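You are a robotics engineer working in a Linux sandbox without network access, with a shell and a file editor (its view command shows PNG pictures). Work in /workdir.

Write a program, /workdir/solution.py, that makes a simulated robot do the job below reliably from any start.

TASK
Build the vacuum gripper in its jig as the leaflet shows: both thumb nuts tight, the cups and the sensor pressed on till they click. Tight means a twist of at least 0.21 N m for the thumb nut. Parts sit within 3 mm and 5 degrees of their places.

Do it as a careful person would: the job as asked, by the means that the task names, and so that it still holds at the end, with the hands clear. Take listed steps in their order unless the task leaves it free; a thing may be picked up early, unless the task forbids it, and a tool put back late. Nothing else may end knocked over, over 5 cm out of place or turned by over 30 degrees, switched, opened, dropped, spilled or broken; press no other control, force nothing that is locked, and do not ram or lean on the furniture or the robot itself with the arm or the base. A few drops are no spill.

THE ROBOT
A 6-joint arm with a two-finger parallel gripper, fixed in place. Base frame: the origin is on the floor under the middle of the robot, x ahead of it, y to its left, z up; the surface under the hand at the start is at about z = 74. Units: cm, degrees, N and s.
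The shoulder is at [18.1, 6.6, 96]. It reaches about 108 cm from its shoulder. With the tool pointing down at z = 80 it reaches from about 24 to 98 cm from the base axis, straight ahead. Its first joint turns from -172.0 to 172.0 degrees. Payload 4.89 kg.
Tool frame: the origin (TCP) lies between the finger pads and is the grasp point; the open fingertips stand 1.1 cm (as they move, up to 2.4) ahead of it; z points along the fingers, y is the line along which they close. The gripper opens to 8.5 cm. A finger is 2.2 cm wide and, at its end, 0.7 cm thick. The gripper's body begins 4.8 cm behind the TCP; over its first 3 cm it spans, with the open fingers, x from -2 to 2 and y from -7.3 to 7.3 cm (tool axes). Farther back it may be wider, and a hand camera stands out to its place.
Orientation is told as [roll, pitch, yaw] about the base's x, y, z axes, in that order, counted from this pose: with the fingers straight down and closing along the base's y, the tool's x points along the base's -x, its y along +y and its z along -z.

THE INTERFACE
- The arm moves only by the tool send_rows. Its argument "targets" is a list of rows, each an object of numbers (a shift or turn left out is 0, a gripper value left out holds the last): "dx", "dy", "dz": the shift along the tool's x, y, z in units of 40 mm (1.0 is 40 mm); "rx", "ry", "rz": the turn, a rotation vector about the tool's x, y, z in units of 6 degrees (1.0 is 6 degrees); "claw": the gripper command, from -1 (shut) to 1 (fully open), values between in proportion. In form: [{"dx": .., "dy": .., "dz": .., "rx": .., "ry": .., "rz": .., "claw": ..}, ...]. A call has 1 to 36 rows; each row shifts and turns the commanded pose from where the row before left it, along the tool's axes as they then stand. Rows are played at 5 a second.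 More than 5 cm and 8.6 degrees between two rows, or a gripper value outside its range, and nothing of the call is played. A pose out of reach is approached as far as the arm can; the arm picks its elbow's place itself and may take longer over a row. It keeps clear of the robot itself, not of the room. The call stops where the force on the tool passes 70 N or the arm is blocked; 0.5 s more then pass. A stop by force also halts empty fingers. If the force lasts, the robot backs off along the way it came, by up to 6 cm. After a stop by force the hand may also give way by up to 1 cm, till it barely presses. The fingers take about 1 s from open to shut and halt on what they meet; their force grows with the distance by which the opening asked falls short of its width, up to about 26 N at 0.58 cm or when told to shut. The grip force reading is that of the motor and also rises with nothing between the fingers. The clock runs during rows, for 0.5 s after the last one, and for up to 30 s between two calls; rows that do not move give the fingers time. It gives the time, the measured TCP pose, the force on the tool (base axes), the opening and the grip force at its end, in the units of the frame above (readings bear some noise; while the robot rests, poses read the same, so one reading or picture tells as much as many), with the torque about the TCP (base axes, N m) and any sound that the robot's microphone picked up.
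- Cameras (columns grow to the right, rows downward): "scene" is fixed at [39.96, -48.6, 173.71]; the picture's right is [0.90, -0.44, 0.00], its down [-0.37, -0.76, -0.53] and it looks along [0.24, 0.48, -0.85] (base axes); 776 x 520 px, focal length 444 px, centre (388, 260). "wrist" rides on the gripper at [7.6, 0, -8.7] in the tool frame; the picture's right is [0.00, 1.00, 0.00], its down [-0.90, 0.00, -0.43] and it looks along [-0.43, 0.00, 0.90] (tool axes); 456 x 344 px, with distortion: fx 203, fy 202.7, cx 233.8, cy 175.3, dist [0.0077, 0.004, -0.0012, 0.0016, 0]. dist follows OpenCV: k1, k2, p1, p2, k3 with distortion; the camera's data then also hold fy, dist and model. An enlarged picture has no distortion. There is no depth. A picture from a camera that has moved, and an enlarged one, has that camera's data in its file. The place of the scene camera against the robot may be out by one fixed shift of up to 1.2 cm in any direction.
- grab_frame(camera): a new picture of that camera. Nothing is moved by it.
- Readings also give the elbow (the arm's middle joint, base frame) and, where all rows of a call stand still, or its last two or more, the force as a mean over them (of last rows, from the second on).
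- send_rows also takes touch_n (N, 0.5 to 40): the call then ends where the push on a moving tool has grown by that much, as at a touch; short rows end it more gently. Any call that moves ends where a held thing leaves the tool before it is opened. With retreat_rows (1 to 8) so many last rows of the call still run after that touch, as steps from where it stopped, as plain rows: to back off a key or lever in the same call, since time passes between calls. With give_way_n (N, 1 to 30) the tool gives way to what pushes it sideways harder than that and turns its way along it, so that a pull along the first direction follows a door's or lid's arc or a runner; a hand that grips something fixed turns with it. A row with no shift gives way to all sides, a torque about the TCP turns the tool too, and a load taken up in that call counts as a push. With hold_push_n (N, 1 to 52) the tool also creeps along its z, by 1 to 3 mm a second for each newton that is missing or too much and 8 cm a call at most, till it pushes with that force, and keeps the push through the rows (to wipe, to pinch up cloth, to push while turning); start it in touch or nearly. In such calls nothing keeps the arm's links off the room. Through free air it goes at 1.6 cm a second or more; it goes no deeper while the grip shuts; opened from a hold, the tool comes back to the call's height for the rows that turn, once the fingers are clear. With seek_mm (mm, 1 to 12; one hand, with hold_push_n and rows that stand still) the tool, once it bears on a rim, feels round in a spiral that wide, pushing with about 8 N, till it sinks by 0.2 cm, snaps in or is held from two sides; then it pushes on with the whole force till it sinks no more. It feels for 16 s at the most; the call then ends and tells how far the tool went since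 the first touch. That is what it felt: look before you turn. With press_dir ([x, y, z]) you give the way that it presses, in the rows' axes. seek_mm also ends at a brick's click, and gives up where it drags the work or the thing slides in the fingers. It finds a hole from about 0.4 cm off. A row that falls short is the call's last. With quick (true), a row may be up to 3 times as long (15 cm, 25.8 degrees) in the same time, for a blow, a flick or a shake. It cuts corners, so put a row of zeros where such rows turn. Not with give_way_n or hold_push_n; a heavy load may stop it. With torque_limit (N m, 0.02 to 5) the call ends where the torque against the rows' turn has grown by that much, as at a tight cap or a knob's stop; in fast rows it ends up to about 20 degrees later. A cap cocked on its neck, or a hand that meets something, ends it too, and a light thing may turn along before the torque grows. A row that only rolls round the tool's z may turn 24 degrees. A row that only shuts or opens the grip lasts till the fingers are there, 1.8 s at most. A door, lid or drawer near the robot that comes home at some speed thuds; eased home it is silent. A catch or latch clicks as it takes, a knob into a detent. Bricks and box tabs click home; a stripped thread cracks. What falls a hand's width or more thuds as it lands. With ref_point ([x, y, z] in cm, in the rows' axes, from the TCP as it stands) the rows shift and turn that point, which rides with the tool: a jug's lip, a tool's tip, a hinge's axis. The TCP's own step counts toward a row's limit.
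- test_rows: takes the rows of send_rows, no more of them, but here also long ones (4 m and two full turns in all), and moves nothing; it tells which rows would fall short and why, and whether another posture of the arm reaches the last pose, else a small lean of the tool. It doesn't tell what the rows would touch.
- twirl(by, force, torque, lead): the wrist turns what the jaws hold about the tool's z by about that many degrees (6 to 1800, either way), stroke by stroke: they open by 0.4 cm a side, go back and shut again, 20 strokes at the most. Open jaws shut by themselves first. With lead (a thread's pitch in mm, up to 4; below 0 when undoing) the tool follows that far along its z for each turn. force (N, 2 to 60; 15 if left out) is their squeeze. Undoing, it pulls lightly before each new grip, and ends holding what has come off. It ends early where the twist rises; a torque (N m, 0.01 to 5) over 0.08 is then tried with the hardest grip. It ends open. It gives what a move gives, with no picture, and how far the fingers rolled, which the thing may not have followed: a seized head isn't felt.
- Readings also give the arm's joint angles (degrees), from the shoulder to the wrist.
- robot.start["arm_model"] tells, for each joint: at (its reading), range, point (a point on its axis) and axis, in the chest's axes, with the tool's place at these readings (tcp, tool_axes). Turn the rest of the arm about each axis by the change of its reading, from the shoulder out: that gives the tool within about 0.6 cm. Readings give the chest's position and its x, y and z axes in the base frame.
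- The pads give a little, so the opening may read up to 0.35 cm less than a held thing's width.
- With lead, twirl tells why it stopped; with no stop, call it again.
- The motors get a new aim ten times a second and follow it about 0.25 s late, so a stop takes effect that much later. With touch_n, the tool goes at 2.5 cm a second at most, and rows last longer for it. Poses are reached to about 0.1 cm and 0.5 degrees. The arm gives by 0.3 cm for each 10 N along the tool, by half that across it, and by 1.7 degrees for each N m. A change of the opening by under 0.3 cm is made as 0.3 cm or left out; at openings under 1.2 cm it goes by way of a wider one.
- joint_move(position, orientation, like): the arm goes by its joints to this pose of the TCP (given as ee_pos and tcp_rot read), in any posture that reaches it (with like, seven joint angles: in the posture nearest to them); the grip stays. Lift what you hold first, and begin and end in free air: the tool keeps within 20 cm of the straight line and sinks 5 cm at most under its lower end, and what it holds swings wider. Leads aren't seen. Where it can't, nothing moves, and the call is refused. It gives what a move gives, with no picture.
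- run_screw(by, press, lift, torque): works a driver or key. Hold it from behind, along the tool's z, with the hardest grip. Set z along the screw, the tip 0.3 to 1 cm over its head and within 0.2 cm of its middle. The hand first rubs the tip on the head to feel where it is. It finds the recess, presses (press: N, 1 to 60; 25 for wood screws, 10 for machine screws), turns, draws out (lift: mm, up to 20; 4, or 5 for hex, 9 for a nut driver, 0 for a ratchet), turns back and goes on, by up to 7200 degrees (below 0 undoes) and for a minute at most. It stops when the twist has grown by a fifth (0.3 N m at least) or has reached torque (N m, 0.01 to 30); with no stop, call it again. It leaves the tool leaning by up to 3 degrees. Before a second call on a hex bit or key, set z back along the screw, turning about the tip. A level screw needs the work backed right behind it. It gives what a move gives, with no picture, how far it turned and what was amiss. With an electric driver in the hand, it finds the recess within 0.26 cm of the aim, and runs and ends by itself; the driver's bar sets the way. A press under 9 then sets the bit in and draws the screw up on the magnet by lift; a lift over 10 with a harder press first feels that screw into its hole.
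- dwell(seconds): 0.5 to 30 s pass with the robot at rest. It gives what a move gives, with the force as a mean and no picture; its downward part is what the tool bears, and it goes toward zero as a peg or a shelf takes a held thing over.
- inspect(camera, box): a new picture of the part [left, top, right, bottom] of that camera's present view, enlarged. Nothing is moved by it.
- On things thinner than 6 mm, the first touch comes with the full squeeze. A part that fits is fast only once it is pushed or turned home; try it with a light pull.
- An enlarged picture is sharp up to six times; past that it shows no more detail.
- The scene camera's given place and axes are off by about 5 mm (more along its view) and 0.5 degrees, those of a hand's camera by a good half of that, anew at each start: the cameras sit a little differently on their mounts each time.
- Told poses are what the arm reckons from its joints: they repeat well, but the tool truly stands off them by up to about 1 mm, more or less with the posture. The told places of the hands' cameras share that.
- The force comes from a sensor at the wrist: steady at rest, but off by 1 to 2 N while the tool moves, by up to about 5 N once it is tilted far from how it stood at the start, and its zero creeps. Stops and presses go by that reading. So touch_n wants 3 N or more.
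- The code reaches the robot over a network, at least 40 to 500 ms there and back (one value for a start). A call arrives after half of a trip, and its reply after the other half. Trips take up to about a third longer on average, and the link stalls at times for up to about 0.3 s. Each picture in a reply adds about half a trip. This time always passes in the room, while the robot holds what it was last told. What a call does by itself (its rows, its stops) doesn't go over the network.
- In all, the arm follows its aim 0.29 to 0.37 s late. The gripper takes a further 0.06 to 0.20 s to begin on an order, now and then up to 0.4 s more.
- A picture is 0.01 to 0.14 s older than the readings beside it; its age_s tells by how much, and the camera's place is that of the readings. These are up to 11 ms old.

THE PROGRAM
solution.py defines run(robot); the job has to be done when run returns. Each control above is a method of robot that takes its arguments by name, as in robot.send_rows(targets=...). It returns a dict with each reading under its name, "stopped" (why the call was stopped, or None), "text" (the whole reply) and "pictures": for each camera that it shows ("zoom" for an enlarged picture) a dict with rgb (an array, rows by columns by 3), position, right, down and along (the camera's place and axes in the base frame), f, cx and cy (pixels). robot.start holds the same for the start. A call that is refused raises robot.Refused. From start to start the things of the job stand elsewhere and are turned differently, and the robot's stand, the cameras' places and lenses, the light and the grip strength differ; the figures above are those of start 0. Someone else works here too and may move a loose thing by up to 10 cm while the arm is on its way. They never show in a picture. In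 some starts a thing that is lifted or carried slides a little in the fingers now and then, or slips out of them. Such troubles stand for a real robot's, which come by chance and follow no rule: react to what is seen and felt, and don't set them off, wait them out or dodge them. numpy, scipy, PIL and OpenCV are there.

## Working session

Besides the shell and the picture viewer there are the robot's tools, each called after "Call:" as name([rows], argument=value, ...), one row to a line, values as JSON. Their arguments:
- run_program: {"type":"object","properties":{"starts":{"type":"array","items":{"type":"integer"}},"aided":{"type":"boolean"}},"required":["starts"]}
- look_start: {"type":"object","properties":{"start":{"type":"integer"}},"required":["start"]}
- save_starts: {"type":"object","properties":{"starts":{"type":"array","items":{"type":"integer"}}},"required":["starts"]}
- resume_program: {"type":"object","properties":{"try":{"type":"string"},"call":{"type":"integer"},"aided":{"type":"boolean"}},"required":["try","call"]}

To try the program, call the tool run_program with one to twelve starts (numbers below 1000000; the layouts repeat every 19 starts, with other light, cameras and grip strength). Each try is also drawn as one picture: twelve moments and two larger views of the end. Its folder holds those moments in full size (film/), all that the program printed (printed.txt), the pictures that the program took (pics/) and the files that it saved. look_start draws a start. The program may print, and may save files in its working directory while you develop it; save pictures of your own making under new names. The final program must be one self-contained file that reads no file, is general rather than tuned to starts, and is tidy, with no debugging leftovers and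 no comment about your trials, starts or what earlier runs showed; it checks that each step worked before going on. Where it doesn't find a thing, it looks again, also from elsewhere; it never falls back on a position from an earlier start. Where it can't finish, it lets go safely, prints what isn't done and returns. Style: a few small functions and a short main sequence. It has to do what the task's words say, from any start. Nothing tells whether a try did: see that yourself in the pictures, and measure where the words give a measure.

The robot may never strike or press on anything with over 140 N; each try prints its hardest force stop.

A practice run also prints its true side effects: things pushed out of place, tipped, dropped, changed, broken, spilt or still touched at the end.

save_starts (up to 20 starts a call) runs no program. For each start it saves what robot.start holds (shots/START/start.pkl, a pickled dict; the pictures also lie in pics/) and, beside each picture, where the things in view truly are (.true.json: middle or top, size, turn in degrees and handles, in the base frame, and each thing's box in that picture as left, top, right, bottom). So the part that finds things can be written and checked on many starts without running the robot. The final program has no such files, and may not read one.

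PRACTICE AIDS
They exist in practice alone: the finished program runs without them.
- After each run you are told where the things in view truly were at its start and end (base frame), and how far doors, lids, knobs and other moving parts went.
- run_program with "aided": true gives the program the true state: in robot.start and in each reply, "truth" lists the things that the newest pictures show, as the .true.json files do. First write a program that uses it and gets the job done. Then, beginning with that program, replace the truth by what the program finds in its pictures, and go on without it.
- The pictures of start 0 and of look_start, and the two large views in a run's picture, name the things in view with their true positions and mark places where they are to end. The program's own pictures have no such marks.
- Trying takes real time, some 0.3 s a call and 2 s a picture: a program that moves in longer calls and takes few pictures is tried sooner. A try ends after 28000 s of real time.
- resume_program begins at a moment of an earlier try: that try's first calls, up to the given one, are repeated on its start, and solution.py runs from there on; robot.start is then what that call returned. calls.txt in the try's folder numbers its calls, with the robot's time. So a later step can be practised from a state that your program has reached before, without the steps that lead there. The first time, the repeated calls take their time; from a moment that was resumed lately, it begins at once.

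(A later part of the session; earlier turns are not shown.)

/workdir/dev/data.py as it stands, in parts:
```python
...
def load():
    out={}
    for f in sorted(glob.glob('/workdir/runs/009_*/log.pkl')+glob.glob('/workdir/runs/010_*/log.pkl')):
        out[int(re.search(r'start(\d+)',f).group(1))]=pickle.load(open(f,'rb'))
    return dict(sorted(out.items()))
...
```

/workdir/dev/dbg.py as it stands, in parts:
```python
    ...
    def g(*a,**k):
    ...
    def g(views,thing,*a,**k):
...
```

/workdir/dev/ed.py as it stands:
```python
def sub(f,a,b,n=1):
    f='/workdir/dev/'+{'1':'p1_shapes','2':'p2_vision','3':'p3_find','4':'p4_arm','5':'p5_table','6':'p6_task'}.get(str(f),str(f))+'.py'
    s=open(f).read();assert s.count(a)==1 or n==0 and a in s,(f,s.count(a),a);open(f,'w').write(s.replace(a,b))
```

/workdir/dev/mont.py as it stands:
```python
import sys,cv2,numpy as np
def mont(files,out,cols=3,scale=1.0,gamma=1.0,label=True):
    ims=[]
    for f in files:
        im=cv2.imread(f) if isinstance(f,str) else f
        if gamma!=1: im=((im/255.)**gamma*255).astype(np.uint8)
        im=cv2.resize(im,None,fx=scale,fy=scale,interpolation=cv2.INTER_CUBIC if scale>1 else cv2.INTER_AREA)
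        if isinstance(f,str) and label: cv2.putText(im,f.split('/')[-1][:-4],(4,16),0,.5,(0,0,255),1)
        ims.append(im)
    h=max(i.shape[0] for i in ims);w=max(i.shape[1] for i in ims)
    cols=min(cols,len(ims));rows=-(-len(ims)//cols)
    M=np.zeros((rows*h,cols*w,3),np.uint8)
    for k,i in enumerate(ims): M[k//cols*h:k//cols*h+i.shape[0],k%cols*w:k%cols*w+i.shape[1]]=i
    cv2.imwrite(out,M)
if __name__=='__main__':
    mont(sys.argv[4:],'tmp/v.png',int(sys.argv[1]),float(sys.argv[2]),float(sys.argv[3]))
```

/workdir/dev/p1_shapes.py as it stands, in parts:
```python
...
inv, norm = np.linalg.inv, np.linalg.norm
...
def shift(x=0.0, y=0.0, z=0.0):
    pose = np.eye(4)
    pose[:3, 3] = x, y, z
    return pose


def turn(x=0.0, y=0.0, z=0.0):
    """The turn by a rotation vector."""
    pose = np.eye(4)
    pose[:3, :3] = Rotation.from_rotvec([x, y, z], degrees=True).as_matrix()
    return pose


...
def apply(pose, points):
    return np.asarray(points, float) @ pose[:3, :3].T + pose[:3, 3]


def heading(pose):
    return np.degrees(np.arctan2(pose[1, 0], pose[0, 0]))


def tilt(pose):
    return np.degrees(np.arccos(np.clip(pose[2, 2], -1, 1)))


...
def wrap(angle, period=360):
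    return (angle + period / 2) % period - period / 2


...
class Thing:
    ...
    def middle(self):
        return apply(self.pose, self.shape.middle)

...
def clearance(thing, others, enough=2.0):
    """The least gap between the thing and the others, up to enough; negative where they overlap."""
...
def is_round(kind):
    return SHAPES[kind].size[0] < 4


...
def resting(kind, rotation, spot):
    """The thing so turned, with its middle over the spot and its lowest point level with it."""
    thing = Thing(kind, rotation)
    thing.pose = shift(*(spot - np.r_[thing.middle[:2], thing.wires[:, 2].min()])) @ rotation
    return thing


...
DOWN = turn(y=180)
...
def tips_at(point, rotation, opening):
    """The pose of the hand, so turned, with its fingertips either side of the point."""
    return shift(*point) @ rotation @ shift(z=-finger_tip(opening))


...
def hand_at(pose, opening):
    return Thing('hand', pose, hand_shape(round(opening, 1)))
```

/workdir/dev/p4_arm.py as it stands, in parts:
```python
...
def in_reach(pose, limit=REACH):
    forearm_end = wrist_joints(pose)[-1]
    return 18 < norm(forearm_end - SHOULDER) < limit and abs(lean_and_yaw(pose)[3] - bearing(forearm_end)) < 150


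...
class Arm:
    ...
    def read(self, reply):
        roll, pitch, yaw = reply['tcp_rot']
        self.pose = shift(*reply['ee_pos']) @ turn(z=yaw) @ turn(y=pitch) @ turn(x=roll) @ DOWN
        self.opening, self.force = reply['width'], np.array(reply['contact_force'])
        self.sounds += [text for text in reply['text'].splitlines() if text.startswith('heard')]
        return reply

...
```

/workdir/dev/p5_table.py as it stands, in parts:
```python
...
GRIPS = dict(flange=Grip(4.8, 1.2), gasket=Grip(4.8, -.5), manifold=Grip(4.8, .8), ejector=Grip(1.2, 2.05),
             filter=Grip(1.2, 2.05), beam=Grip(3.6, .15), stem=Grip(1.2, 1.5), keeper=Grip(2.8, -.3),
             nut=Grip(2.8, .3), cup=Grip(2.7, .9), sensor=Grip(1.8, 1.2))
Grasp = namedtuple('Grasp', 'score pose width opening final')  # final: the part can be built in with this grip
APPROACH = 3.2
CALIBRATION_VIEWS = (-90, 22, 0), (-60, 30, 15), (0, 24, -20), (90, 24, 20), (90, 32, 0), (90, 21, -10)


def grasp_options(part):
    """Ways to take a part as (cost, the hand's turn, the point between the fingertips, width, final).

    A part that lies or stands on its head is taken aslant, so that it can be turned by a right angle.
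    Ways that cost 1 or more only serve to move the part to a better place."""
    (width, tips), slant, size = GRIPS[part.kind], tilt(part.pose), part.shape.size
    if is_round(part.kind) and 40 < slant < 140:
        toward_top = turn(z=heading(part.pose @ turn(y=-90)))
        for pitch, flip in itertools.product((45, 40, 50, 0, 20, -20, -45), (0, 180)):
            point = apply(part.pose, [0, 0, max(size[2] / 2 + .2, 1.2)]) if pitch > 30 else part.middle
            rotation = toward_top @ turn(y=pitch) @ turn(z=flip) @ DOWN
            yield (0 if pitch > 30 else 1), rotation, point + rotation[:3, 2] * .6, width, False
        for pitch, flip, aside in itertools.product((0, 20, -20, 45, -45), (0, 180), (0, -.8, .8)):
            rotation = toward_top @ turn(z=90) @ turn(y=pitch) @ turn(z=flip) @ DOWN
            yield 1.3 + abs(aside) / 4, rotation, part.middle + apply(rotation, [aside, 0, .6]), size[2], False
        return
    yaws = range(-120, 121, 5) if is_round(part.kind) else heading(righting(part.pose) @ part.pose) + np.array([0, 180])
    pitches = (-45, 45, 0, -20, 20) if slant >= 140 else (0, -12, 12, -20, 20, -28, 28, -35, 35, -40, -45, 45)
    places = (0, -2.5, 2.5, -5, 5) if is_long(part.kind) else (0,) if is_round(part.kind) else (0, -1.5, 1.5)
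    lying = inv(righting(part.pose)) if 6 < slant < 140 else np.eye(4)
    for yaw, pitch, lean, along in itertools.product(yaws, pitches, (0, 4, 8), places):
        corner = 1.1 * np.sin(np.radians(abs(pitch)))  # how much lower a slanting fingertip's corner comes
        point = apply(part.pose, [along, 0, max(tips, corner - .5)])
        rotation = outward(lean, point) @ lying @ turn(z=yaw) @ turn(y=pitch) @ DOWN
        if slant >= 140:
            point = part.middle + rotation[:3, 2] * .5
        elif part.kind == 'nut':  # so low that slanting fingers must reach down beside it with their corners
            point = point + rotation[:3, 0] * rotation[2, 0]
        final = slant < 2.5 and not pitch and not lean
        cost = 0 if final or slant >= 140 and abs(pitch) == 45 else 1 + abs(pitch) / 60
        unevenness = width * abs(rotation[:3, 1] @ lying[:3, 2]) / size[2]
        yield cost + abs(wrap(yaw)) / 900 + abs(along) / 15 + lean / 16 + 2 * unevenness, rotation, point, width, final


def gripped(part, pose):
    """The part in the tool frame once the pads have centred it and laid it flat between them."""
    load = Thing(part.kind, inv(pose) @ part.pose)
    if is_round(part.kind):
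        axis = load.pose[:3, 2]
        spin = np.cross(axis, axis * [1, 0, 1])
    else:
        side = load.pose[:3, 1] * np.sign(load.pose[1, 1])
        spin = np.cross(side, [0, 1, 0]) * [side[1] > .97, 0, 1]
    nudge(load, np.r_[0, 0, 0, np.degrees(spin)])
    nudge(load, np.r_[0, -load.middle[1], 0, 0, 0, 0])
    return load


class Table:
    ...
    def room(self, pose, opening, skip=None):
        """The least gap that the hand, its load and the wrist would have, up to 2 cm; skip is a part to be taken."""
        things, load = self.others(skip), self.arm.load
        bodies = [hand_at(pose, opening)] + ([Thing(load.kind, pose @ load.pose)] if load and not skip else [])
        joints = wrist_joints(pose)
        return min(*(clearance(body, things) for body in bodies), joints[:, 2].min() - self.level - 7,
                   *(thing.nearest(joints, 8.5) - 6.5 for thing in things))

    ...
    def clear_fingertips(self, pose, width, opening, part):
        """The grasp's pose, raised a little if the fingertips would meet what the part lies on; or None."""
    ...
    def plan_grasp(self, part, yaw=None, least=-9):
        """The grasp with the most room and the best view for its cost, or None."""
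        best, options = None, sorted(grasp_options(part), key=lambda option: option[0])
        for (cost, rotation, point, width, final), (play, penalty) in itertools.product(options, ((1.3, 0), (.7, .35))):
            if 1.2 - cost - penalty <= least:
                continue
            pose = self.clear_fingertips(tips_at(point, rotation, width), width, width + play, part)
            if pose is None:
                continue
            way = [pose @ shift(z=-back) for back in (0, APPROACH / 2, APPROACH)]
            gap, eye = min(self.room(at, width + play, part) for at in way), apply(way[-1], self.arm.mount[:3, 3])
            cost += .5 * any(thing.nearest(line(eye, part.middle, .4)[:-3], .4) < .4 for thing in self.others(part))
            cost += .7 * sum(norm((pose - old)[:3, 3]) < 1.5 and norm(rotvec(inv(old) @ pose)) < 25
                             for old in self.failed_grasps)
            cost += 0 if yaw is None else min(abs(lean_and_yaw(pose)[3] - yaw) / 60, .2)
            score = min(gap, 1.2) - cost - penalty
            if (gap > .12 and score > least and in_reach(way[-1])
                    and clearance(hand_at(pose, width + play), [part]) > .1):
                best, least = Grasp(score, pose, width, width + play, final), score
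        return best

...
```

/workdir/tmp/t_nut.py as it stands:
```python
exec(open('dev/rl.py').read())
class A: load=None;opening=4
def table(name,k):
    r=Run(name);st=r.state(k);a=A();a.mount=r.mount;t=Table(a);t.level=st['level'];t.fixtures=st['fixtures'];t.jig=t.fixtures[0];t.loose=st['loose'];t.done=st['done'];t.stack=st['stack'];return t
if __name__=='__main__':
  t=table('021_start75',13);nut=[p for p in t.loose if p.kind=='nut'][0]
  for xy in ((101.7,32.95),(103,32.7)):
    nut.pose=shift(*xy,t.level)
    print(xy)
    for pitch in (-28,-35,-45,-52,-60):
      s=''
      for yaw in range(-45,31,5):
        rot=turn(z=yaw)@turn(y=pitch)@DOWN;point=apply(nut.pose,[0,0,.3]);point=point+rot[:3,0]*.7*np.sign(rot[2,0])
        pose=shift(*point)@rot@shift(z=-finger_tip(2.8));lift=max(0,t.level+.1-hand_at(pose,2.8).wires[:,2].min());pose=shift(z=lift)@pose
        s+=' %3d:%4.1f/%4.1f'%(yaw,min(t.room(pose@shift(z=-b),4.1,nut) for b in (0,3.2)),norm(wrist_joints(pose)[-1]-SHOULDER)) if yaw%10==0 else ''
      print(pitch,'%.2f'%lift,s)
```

View /workdir/runs/029_start107/film.png

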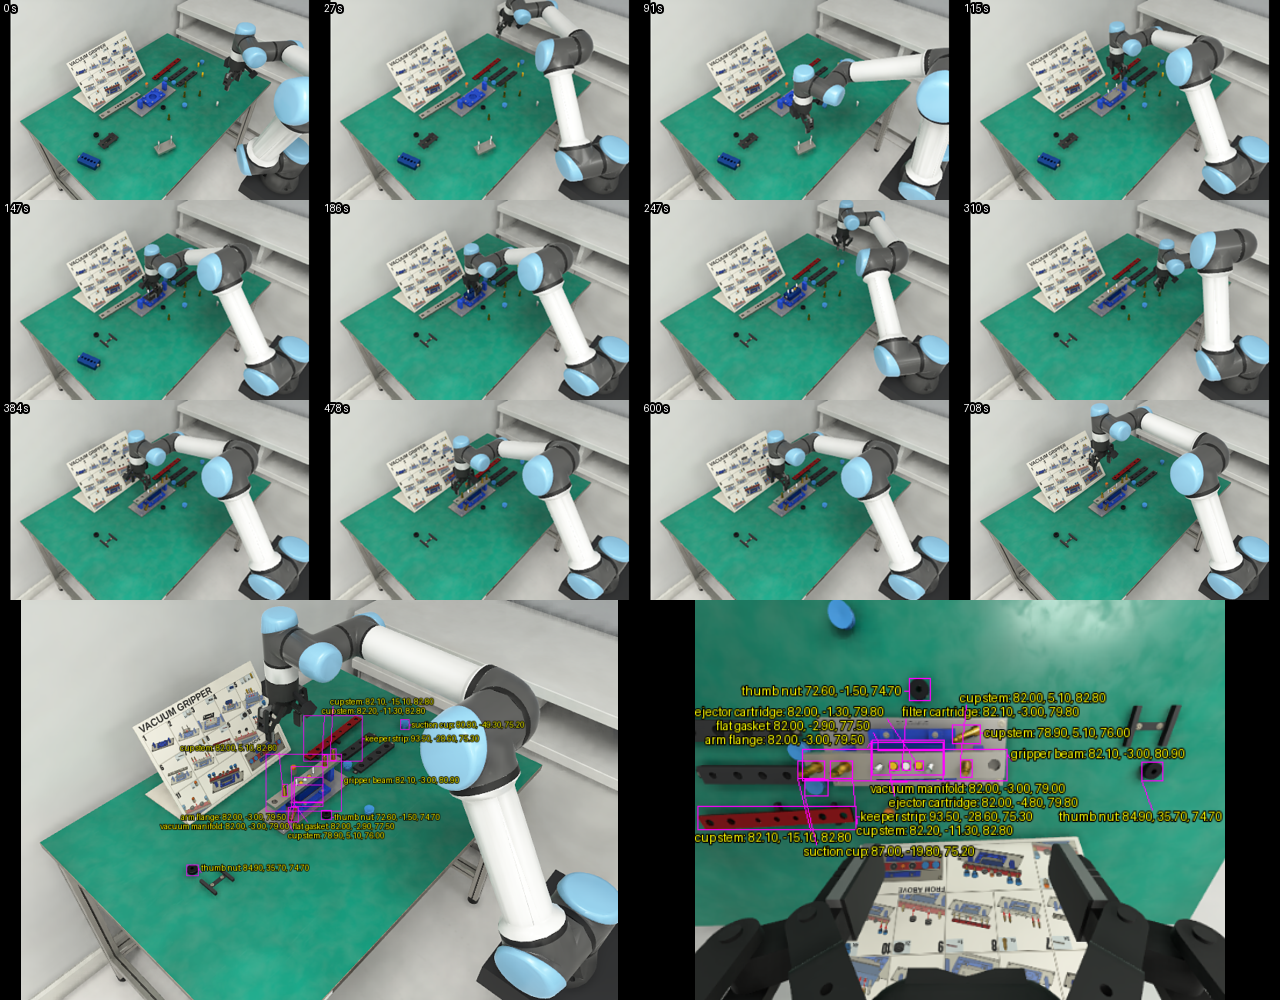

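```bash
cd /workdir && n=$(grep -n 'the stem slipped' runs/029_start107/log.txt | cut -d: -f1 | tr '\n' ' '); echo $n; for k in $n; do sed -n "$((k-4)),$((k+8))p" runs/029_start107/log.txt | cut -c1-220; echo; done; python3 dev/mont.py 2 1 1 runs/029_start107/d136* runs/029_start107/d149*
```

```text
489 526
 < take True
 > line_up  stem@8.2 t368 r690
  . 224 (71.03 5.10 79.81|0.1 0.1 90.0) F[-0.2  0.  -1. ] w1.20 t371.5 
  . 225 (82.06 5.22 87.31|0.3 -0.2 90.5) F[-0.3  0.5  0.1] w0.00 t373.7 ['stopped in row 8: the held thing left the tool']
 !! line_up Setback('the stem slipped')
 > recover  t374 r698
  . 226 (82.08 5.22 92.33|0.2 -0.2 90.5) F[ 0.7 -0.1  0. ] w0.00 t375.4 
  . 227 (82.02 5.25 93.26|0.3 -0.2 90.5) F[-0.2  0.6  0. ] w0.00 t376.2 
  . 228 (84.57 5.17 94.88|0.1 0.1 -0.2) F[-0.5 -0.2 -0.3] w8.51 t379.3 
  update d116 + sensor(91.64 -8.09 73.94|0.0 0.0 0.0) m1.63 stem(78.13 7.12 76.71|180.0 85.0 109.8) m1.31 - 
 > finish_in_place  stem@8.2 t379 r705
  > seen_at_seat  stem@8.2 t379 r705
   . 230 (81.94 6.75 91.86|0.1 -0.2 -89.7) F[-0.2  0.5 -0.1] w8.51 t383.6 

  . 242 (74.67 -23.92 79.85|-0.2 -0.1 0.0) F[ 0.2  0.2 -0.9] w1.20 t404.9 
 < take True
 > line_up  stem@8.2 t405 r741
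  . 243 (71.10 -22.17 80.02|0.2 0.2 90.8) F[-0.4 -0.4  0.9] w0.80 t408.0 
 !! line_up Setback('the stem slipped')
 > recover  t408 r746
  . 244 (71.10 -22.14 85.00|0.1 0.2 90.7) F[ 0.2  0.7 -0.9] w0.80 t409.7 
  . 245 (71.11 -22.16 89.94|0.2 0.2 90.7) F[ 0.1  1.2 -0.8] w0.80 t411.1 
  fit sight_load stem 0.94 d [0.02 0.01 2.13] [-0.1 -0.5 -0. ] (71.06 -22.19 83.82|0.2 -0.2 90.7) d124
  > put_down  t411 r752
    < plan_grasp G(68.95 -22.98 77.83|0.0 -0.0 -0.0) o2.5 True s1.20
   < plan_rest (68.98 -22.93 80.03|-180.0 -0.4 -89.3)
   . 247 (69.03 -22.96 81.91|0.1 0.2 90.7) F[-0.1  0.7 -0.6] w0.80 t413.0 
```

View /workdir/tmp/v.png

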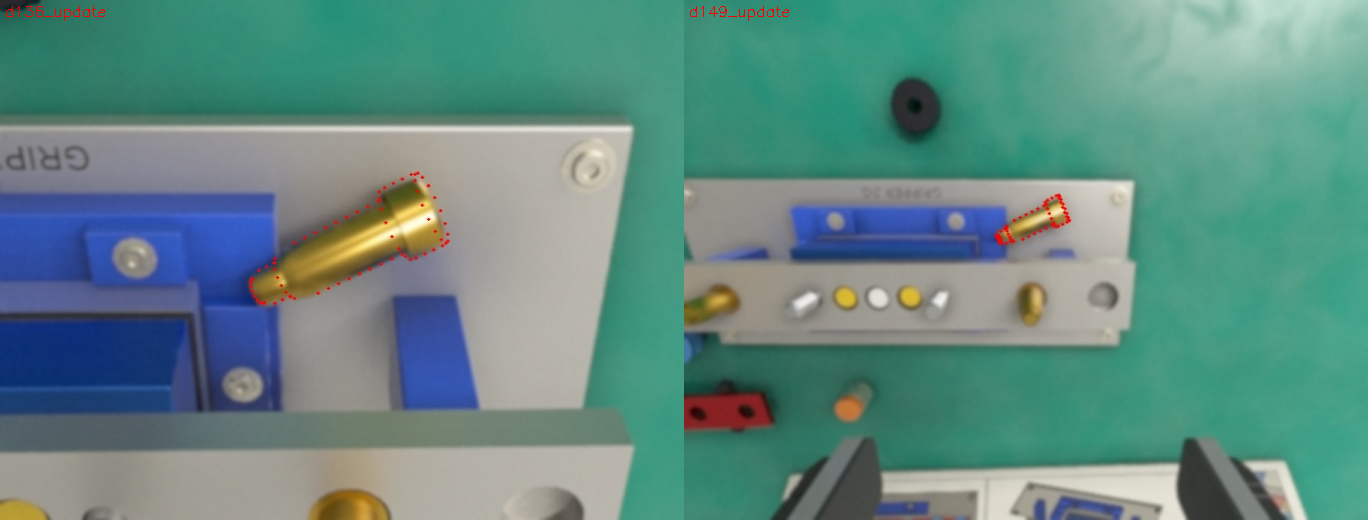

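```bash
cd /workdir && cat > tmp/t_cov.py <<'EOF'
exec(open('tmp/t_nut.py').read().split("if __name__")[0])
import time,os
def samples(kind,done,n,seed=0):
    f='tmp/cov_%s_%d_%d.pkl'%(kind,done,n)
    t=table('029_start107',10);t.done=done;t.loose=[]
    if os.path.exists(f): return t,pickle.load(open(f,'rb'))
    rng=np.random.default_rng(seed);out=[];solids=[x for x in t.fixed if x.kind not in('leaflet','racks','rests')]
    while len(out)<n:
        x,y,yaw=rng.uniform(-14,14),rng.choice([-1,1])*rng.uniform(1.2,5.5),rng.uniform(0,360);best=None
        flat=kind in('nut','cup') and rng.random()<.6
        for pitch in range(-40,41,8):
            p=resting(kind,turn(z=yaw)@turn(y=(0 if flat else 90)+pitch),apply(t.jig.pose,[x,y,0]))
            for k in range(32):
                if clearance(p,solids,.1)>-.02: break
                p.pose=shift(z=.1)@p.pose
            else: continue
            if best is None or p.middle[2]<best.middle[2]-.01: best=p
        if best: out.append(best.pose)
    pickle.dump(out,open(f,'wb'));return t,out
def cover(kind,done,n=40,show=False):
    t,P=samples(kind,done,n);bad=[];t0=time.time();sc=[]
    for i,pose in enumerate(P):
        p=Thing(kind,pose);g=t.plan_grasp(p)
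        if not g: bad.append((i,apply(inv(t.jig.pose),p.middle).round(1).tolist(),int(wrap(heading(inv(t.jig.pose)@pose@turn(y=-90)))),int(tilt(pose))))
        else: sc.append(g.score)
    print(kind,done,'no grasp %d/%d'%(len(bad),n),'%.1f s each'%((time.time()-t0)/n),'median score %.2f'%np.median(sc),flush=True)
    if show: [print('  ',b) for b in bad]
CASES=(('stem',9),('ejector',4),('nut',12),('cup',16),('sensor',18))
if __name__=='__main__':
    for k,d in CASES: cover(k,d,show=k=='stem')
EOF
timeout 570 python3 tmp/t_cov.py
```

```text
stem 9 no grasp 11/40 0.5 s each median score -0.87
   (0, [8.8, -5.1, 1.5], 128, 82)
   (1, [6.4, 5.2, 1.5], -156, 89)
   (4, [-5.6, -3.0, 3.0], -79, 114)
   (5, [-10.5, -4.0, 1.6], 131, 98)
   (9, [-4.0, -3.7, 3.4], 26, 74)
   (10, [-7.6, -3.9, 1.6], -59, 98)
   (13, [12.4, -2.8, 2.5], -51, 130)
   (15, [-0.1, 3.5, 2.7], -166, 98)
   (26, [3.5, -5.3, 1.8], 43, 58)
   (27, [1.5, -4.8, 2.0], -37, 122)
   (38, [-8.5, 3.8, 1.6], -103, 98)
ejector 4 no grasp 10/40 0.4 s each median score -0.86
nut 12 no grasp 13/40 5.6 s each median score -0.34
cup 16 no grasp 8/40 7.2 s each median score -0.54
```

```bash
cd /workdir && python3 - <<'EOF'
import sys;sys.path.insert(0,'dev')
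from ed import sub
sub(5,'''    """Ways to take a part as (cost, the hand's turn, the point between the fingertips, width, final).
''','''    """Ways to take a part.
''')
sub(5,'''Grasp = namedtuple('Grasp', 'score pose width opening final')  # final: the part can be built in with this grip
''','''# point: between the fingertips; span: the room that the part needs between them before they shut;
# final: the part can be built in with this grip
Option = namedtuple('Option', 'cost rotation point width span final')
Grasp = namedtuple('Grasp', 'score pose width opening final')
''')
sub(5,"yield (0 if pitch > 30 else 1), rotation, point + rotation[:3, 2] * .6, width, False","yield Option(0 if pitch > 30 else 1, rotation, point + rotation[:3, 2] * .6, width, width, False)")
sub(5,'''            yield 1.3 + abs(aside) / 4, rotation, part.middle + apply(rotation, [aside, 0, .6]), size[2], False
''','''            point = part.middle + apply(rotation, [aside, 0, .6])
            yield Option(1.3 + abs(aside) / 4, rotation, point, size[2], size[2], False)
''')
sub(5,'''        yield cost + abs(wrap(yaw)) / 900 + abs(along) / 15 + lean / 16 + 2 * unevenness, rotation, point, width, final
''','''        cost += abs(wrap(yaw)) / 900 + abs(along) / 15 + lean / 16 + 2 * unevenness
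        yield Option(cost, rotation, point, width, width, final)


def last_resorts(part):
    """Ways to get a round part out of a tight place, from any side: the pads swing it into line as they shut."""
    wires = part.wires
    for yaw, pitch, roll in itertools.product(range(-120, 121, 15), (0, -20, 20, -35, 35, -50, 50), (0, -20, 20)):
        rotation = turn(z=yaw) @ turn(x=roll) @ turn(y=pitch) @ DOWN
        skew = np.degrees(np.arcsin(min(abs(rotation[:3, 1] @ part.pose[:3, 2]), 1)))
        width, skew = (part.shape.size[2], 2 * (90 - skew)) if skew > 60 else (GRIPS[part.kind].width, skew)
        for aside in (0, -.7, .7) if skew < 46 else ():
            point = part.middle + apply(rotation, [aside, 0, .5])
            x, y, _ = ((wires - point) @ rotation[:3, :3]).T
            cost = 3.5 + skew / 40 + abs(pitch) / 90 + abs(roll) / 40 + abs(aside) / 4
            yield Option(cost, rotation, point, width, max(width, 2 * abs(y[abs(x) < 1.3]).max()), False)
''')
sub(5,'''        best, options = None, sorted(grasp_options(part), key=lambda option: option[0])
        for (cost, rotation, point, width, final), (play, penalty) in itertools.product(options, ((1.3, 0), (.7, .35))):
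            if 1.2 - cost - penalty <= least:
                continue
            pose = self.clear_fingertips(tips_at(point, rotation, width), width, width + play, part)
''','''        options = [*grasp_options(part), *(last_resorts(part) if is_round(part.kind) else ())]
        options.sort(key=lambda option: option.cost)
        best = None
        for (cost, rotation, point, width, span, final), (play, penalty) in itertools.product(options, PLAYS):
            opening = span + play
            if 1.2 - cost - penalty <= least:
                continue
            pose = self.clear_fingertips(tips_at(point, rotation, width), width, opening, part)
''')
sub(5,"min(self.room(at, width + play, part) for at in way)","min(self.room(at, opening, part) for at in way)")
sub(5,'''            if (gap > .12 and score > least and in_reach(way[-1])
                    and clearance(hand_at(pose, width + play), [part]) > .1):
                best, least = Grasp(score, pose, width, width + play, final), score
''','''            if gap > .12 and score > least and in_reach(way[-1]) and clearance(hand_at(pose, opening), [part]) > .1:
                best, least = Grasp(score, pose, width, opening, final), score
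''')
sub(5,'''APPROACH = 3.2
''','''APPROACH = 3.2
PLAYS = (1.3, 0), (.7, .35)  # how much wider than the part the fingers open, and what that costs
''')
sub(5,'''        axis = load.pose[:3, 2]
        spin = np.cross(axis, axis * [1, 0, 1])
''','''        axis = load.pose[:3, 2]
        aligned = axis * ([0, 1, 0] if abs(axis[1]) > .87 else [1, 0, 1])
        spin = Rotation.align_vectors(aligned, axis)[0].as_rotvec()
''')
EOF
sed -i 's/for k,d in CASES: cover(k,d,show=k==.stem.)/for k,d in [CASES[int(a)] for a in sys.argv[1:]]: cover(k,d,show=True)/' tmp/t_cov.py; (timeout 560 python3 tmp/t_cov.py 0 1 4 > tmp/c1.txt 2>&1 &) ; timeout 560 python3 tmp/t_cov.py 2; cat tmp/c1.txt
```

```text
nut 12 no grasp 2/40 8.5 s each median score -0.72
   (2, [6.4, 2.0, 3.3], 40, 15)
   (9, [8.0, -2.2, 1.6], -82, 0)
stem 9 no grasp 0/40 2.3 s each median score -1.01
ejector 4 no grasp 0/40 1.6 s each median score -0.98
sensor 18 no grasp 1/40 3.9 s each median score -0.88
   (10, [-7.6, -3.9, 1.8], -59, 89)
```

```bash
cd /workdir && wc -l dev/p*.py solution.py
```

```text
   269 dev/p1_shapes.py
   167 dev/p2_vision.py
   257 dev/p3_find.py
   166 dev/p4_arm.py
   408 dev/p5_table.py
   319 dev/p6_task.py
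  1645 solution.py
  3231 total
```

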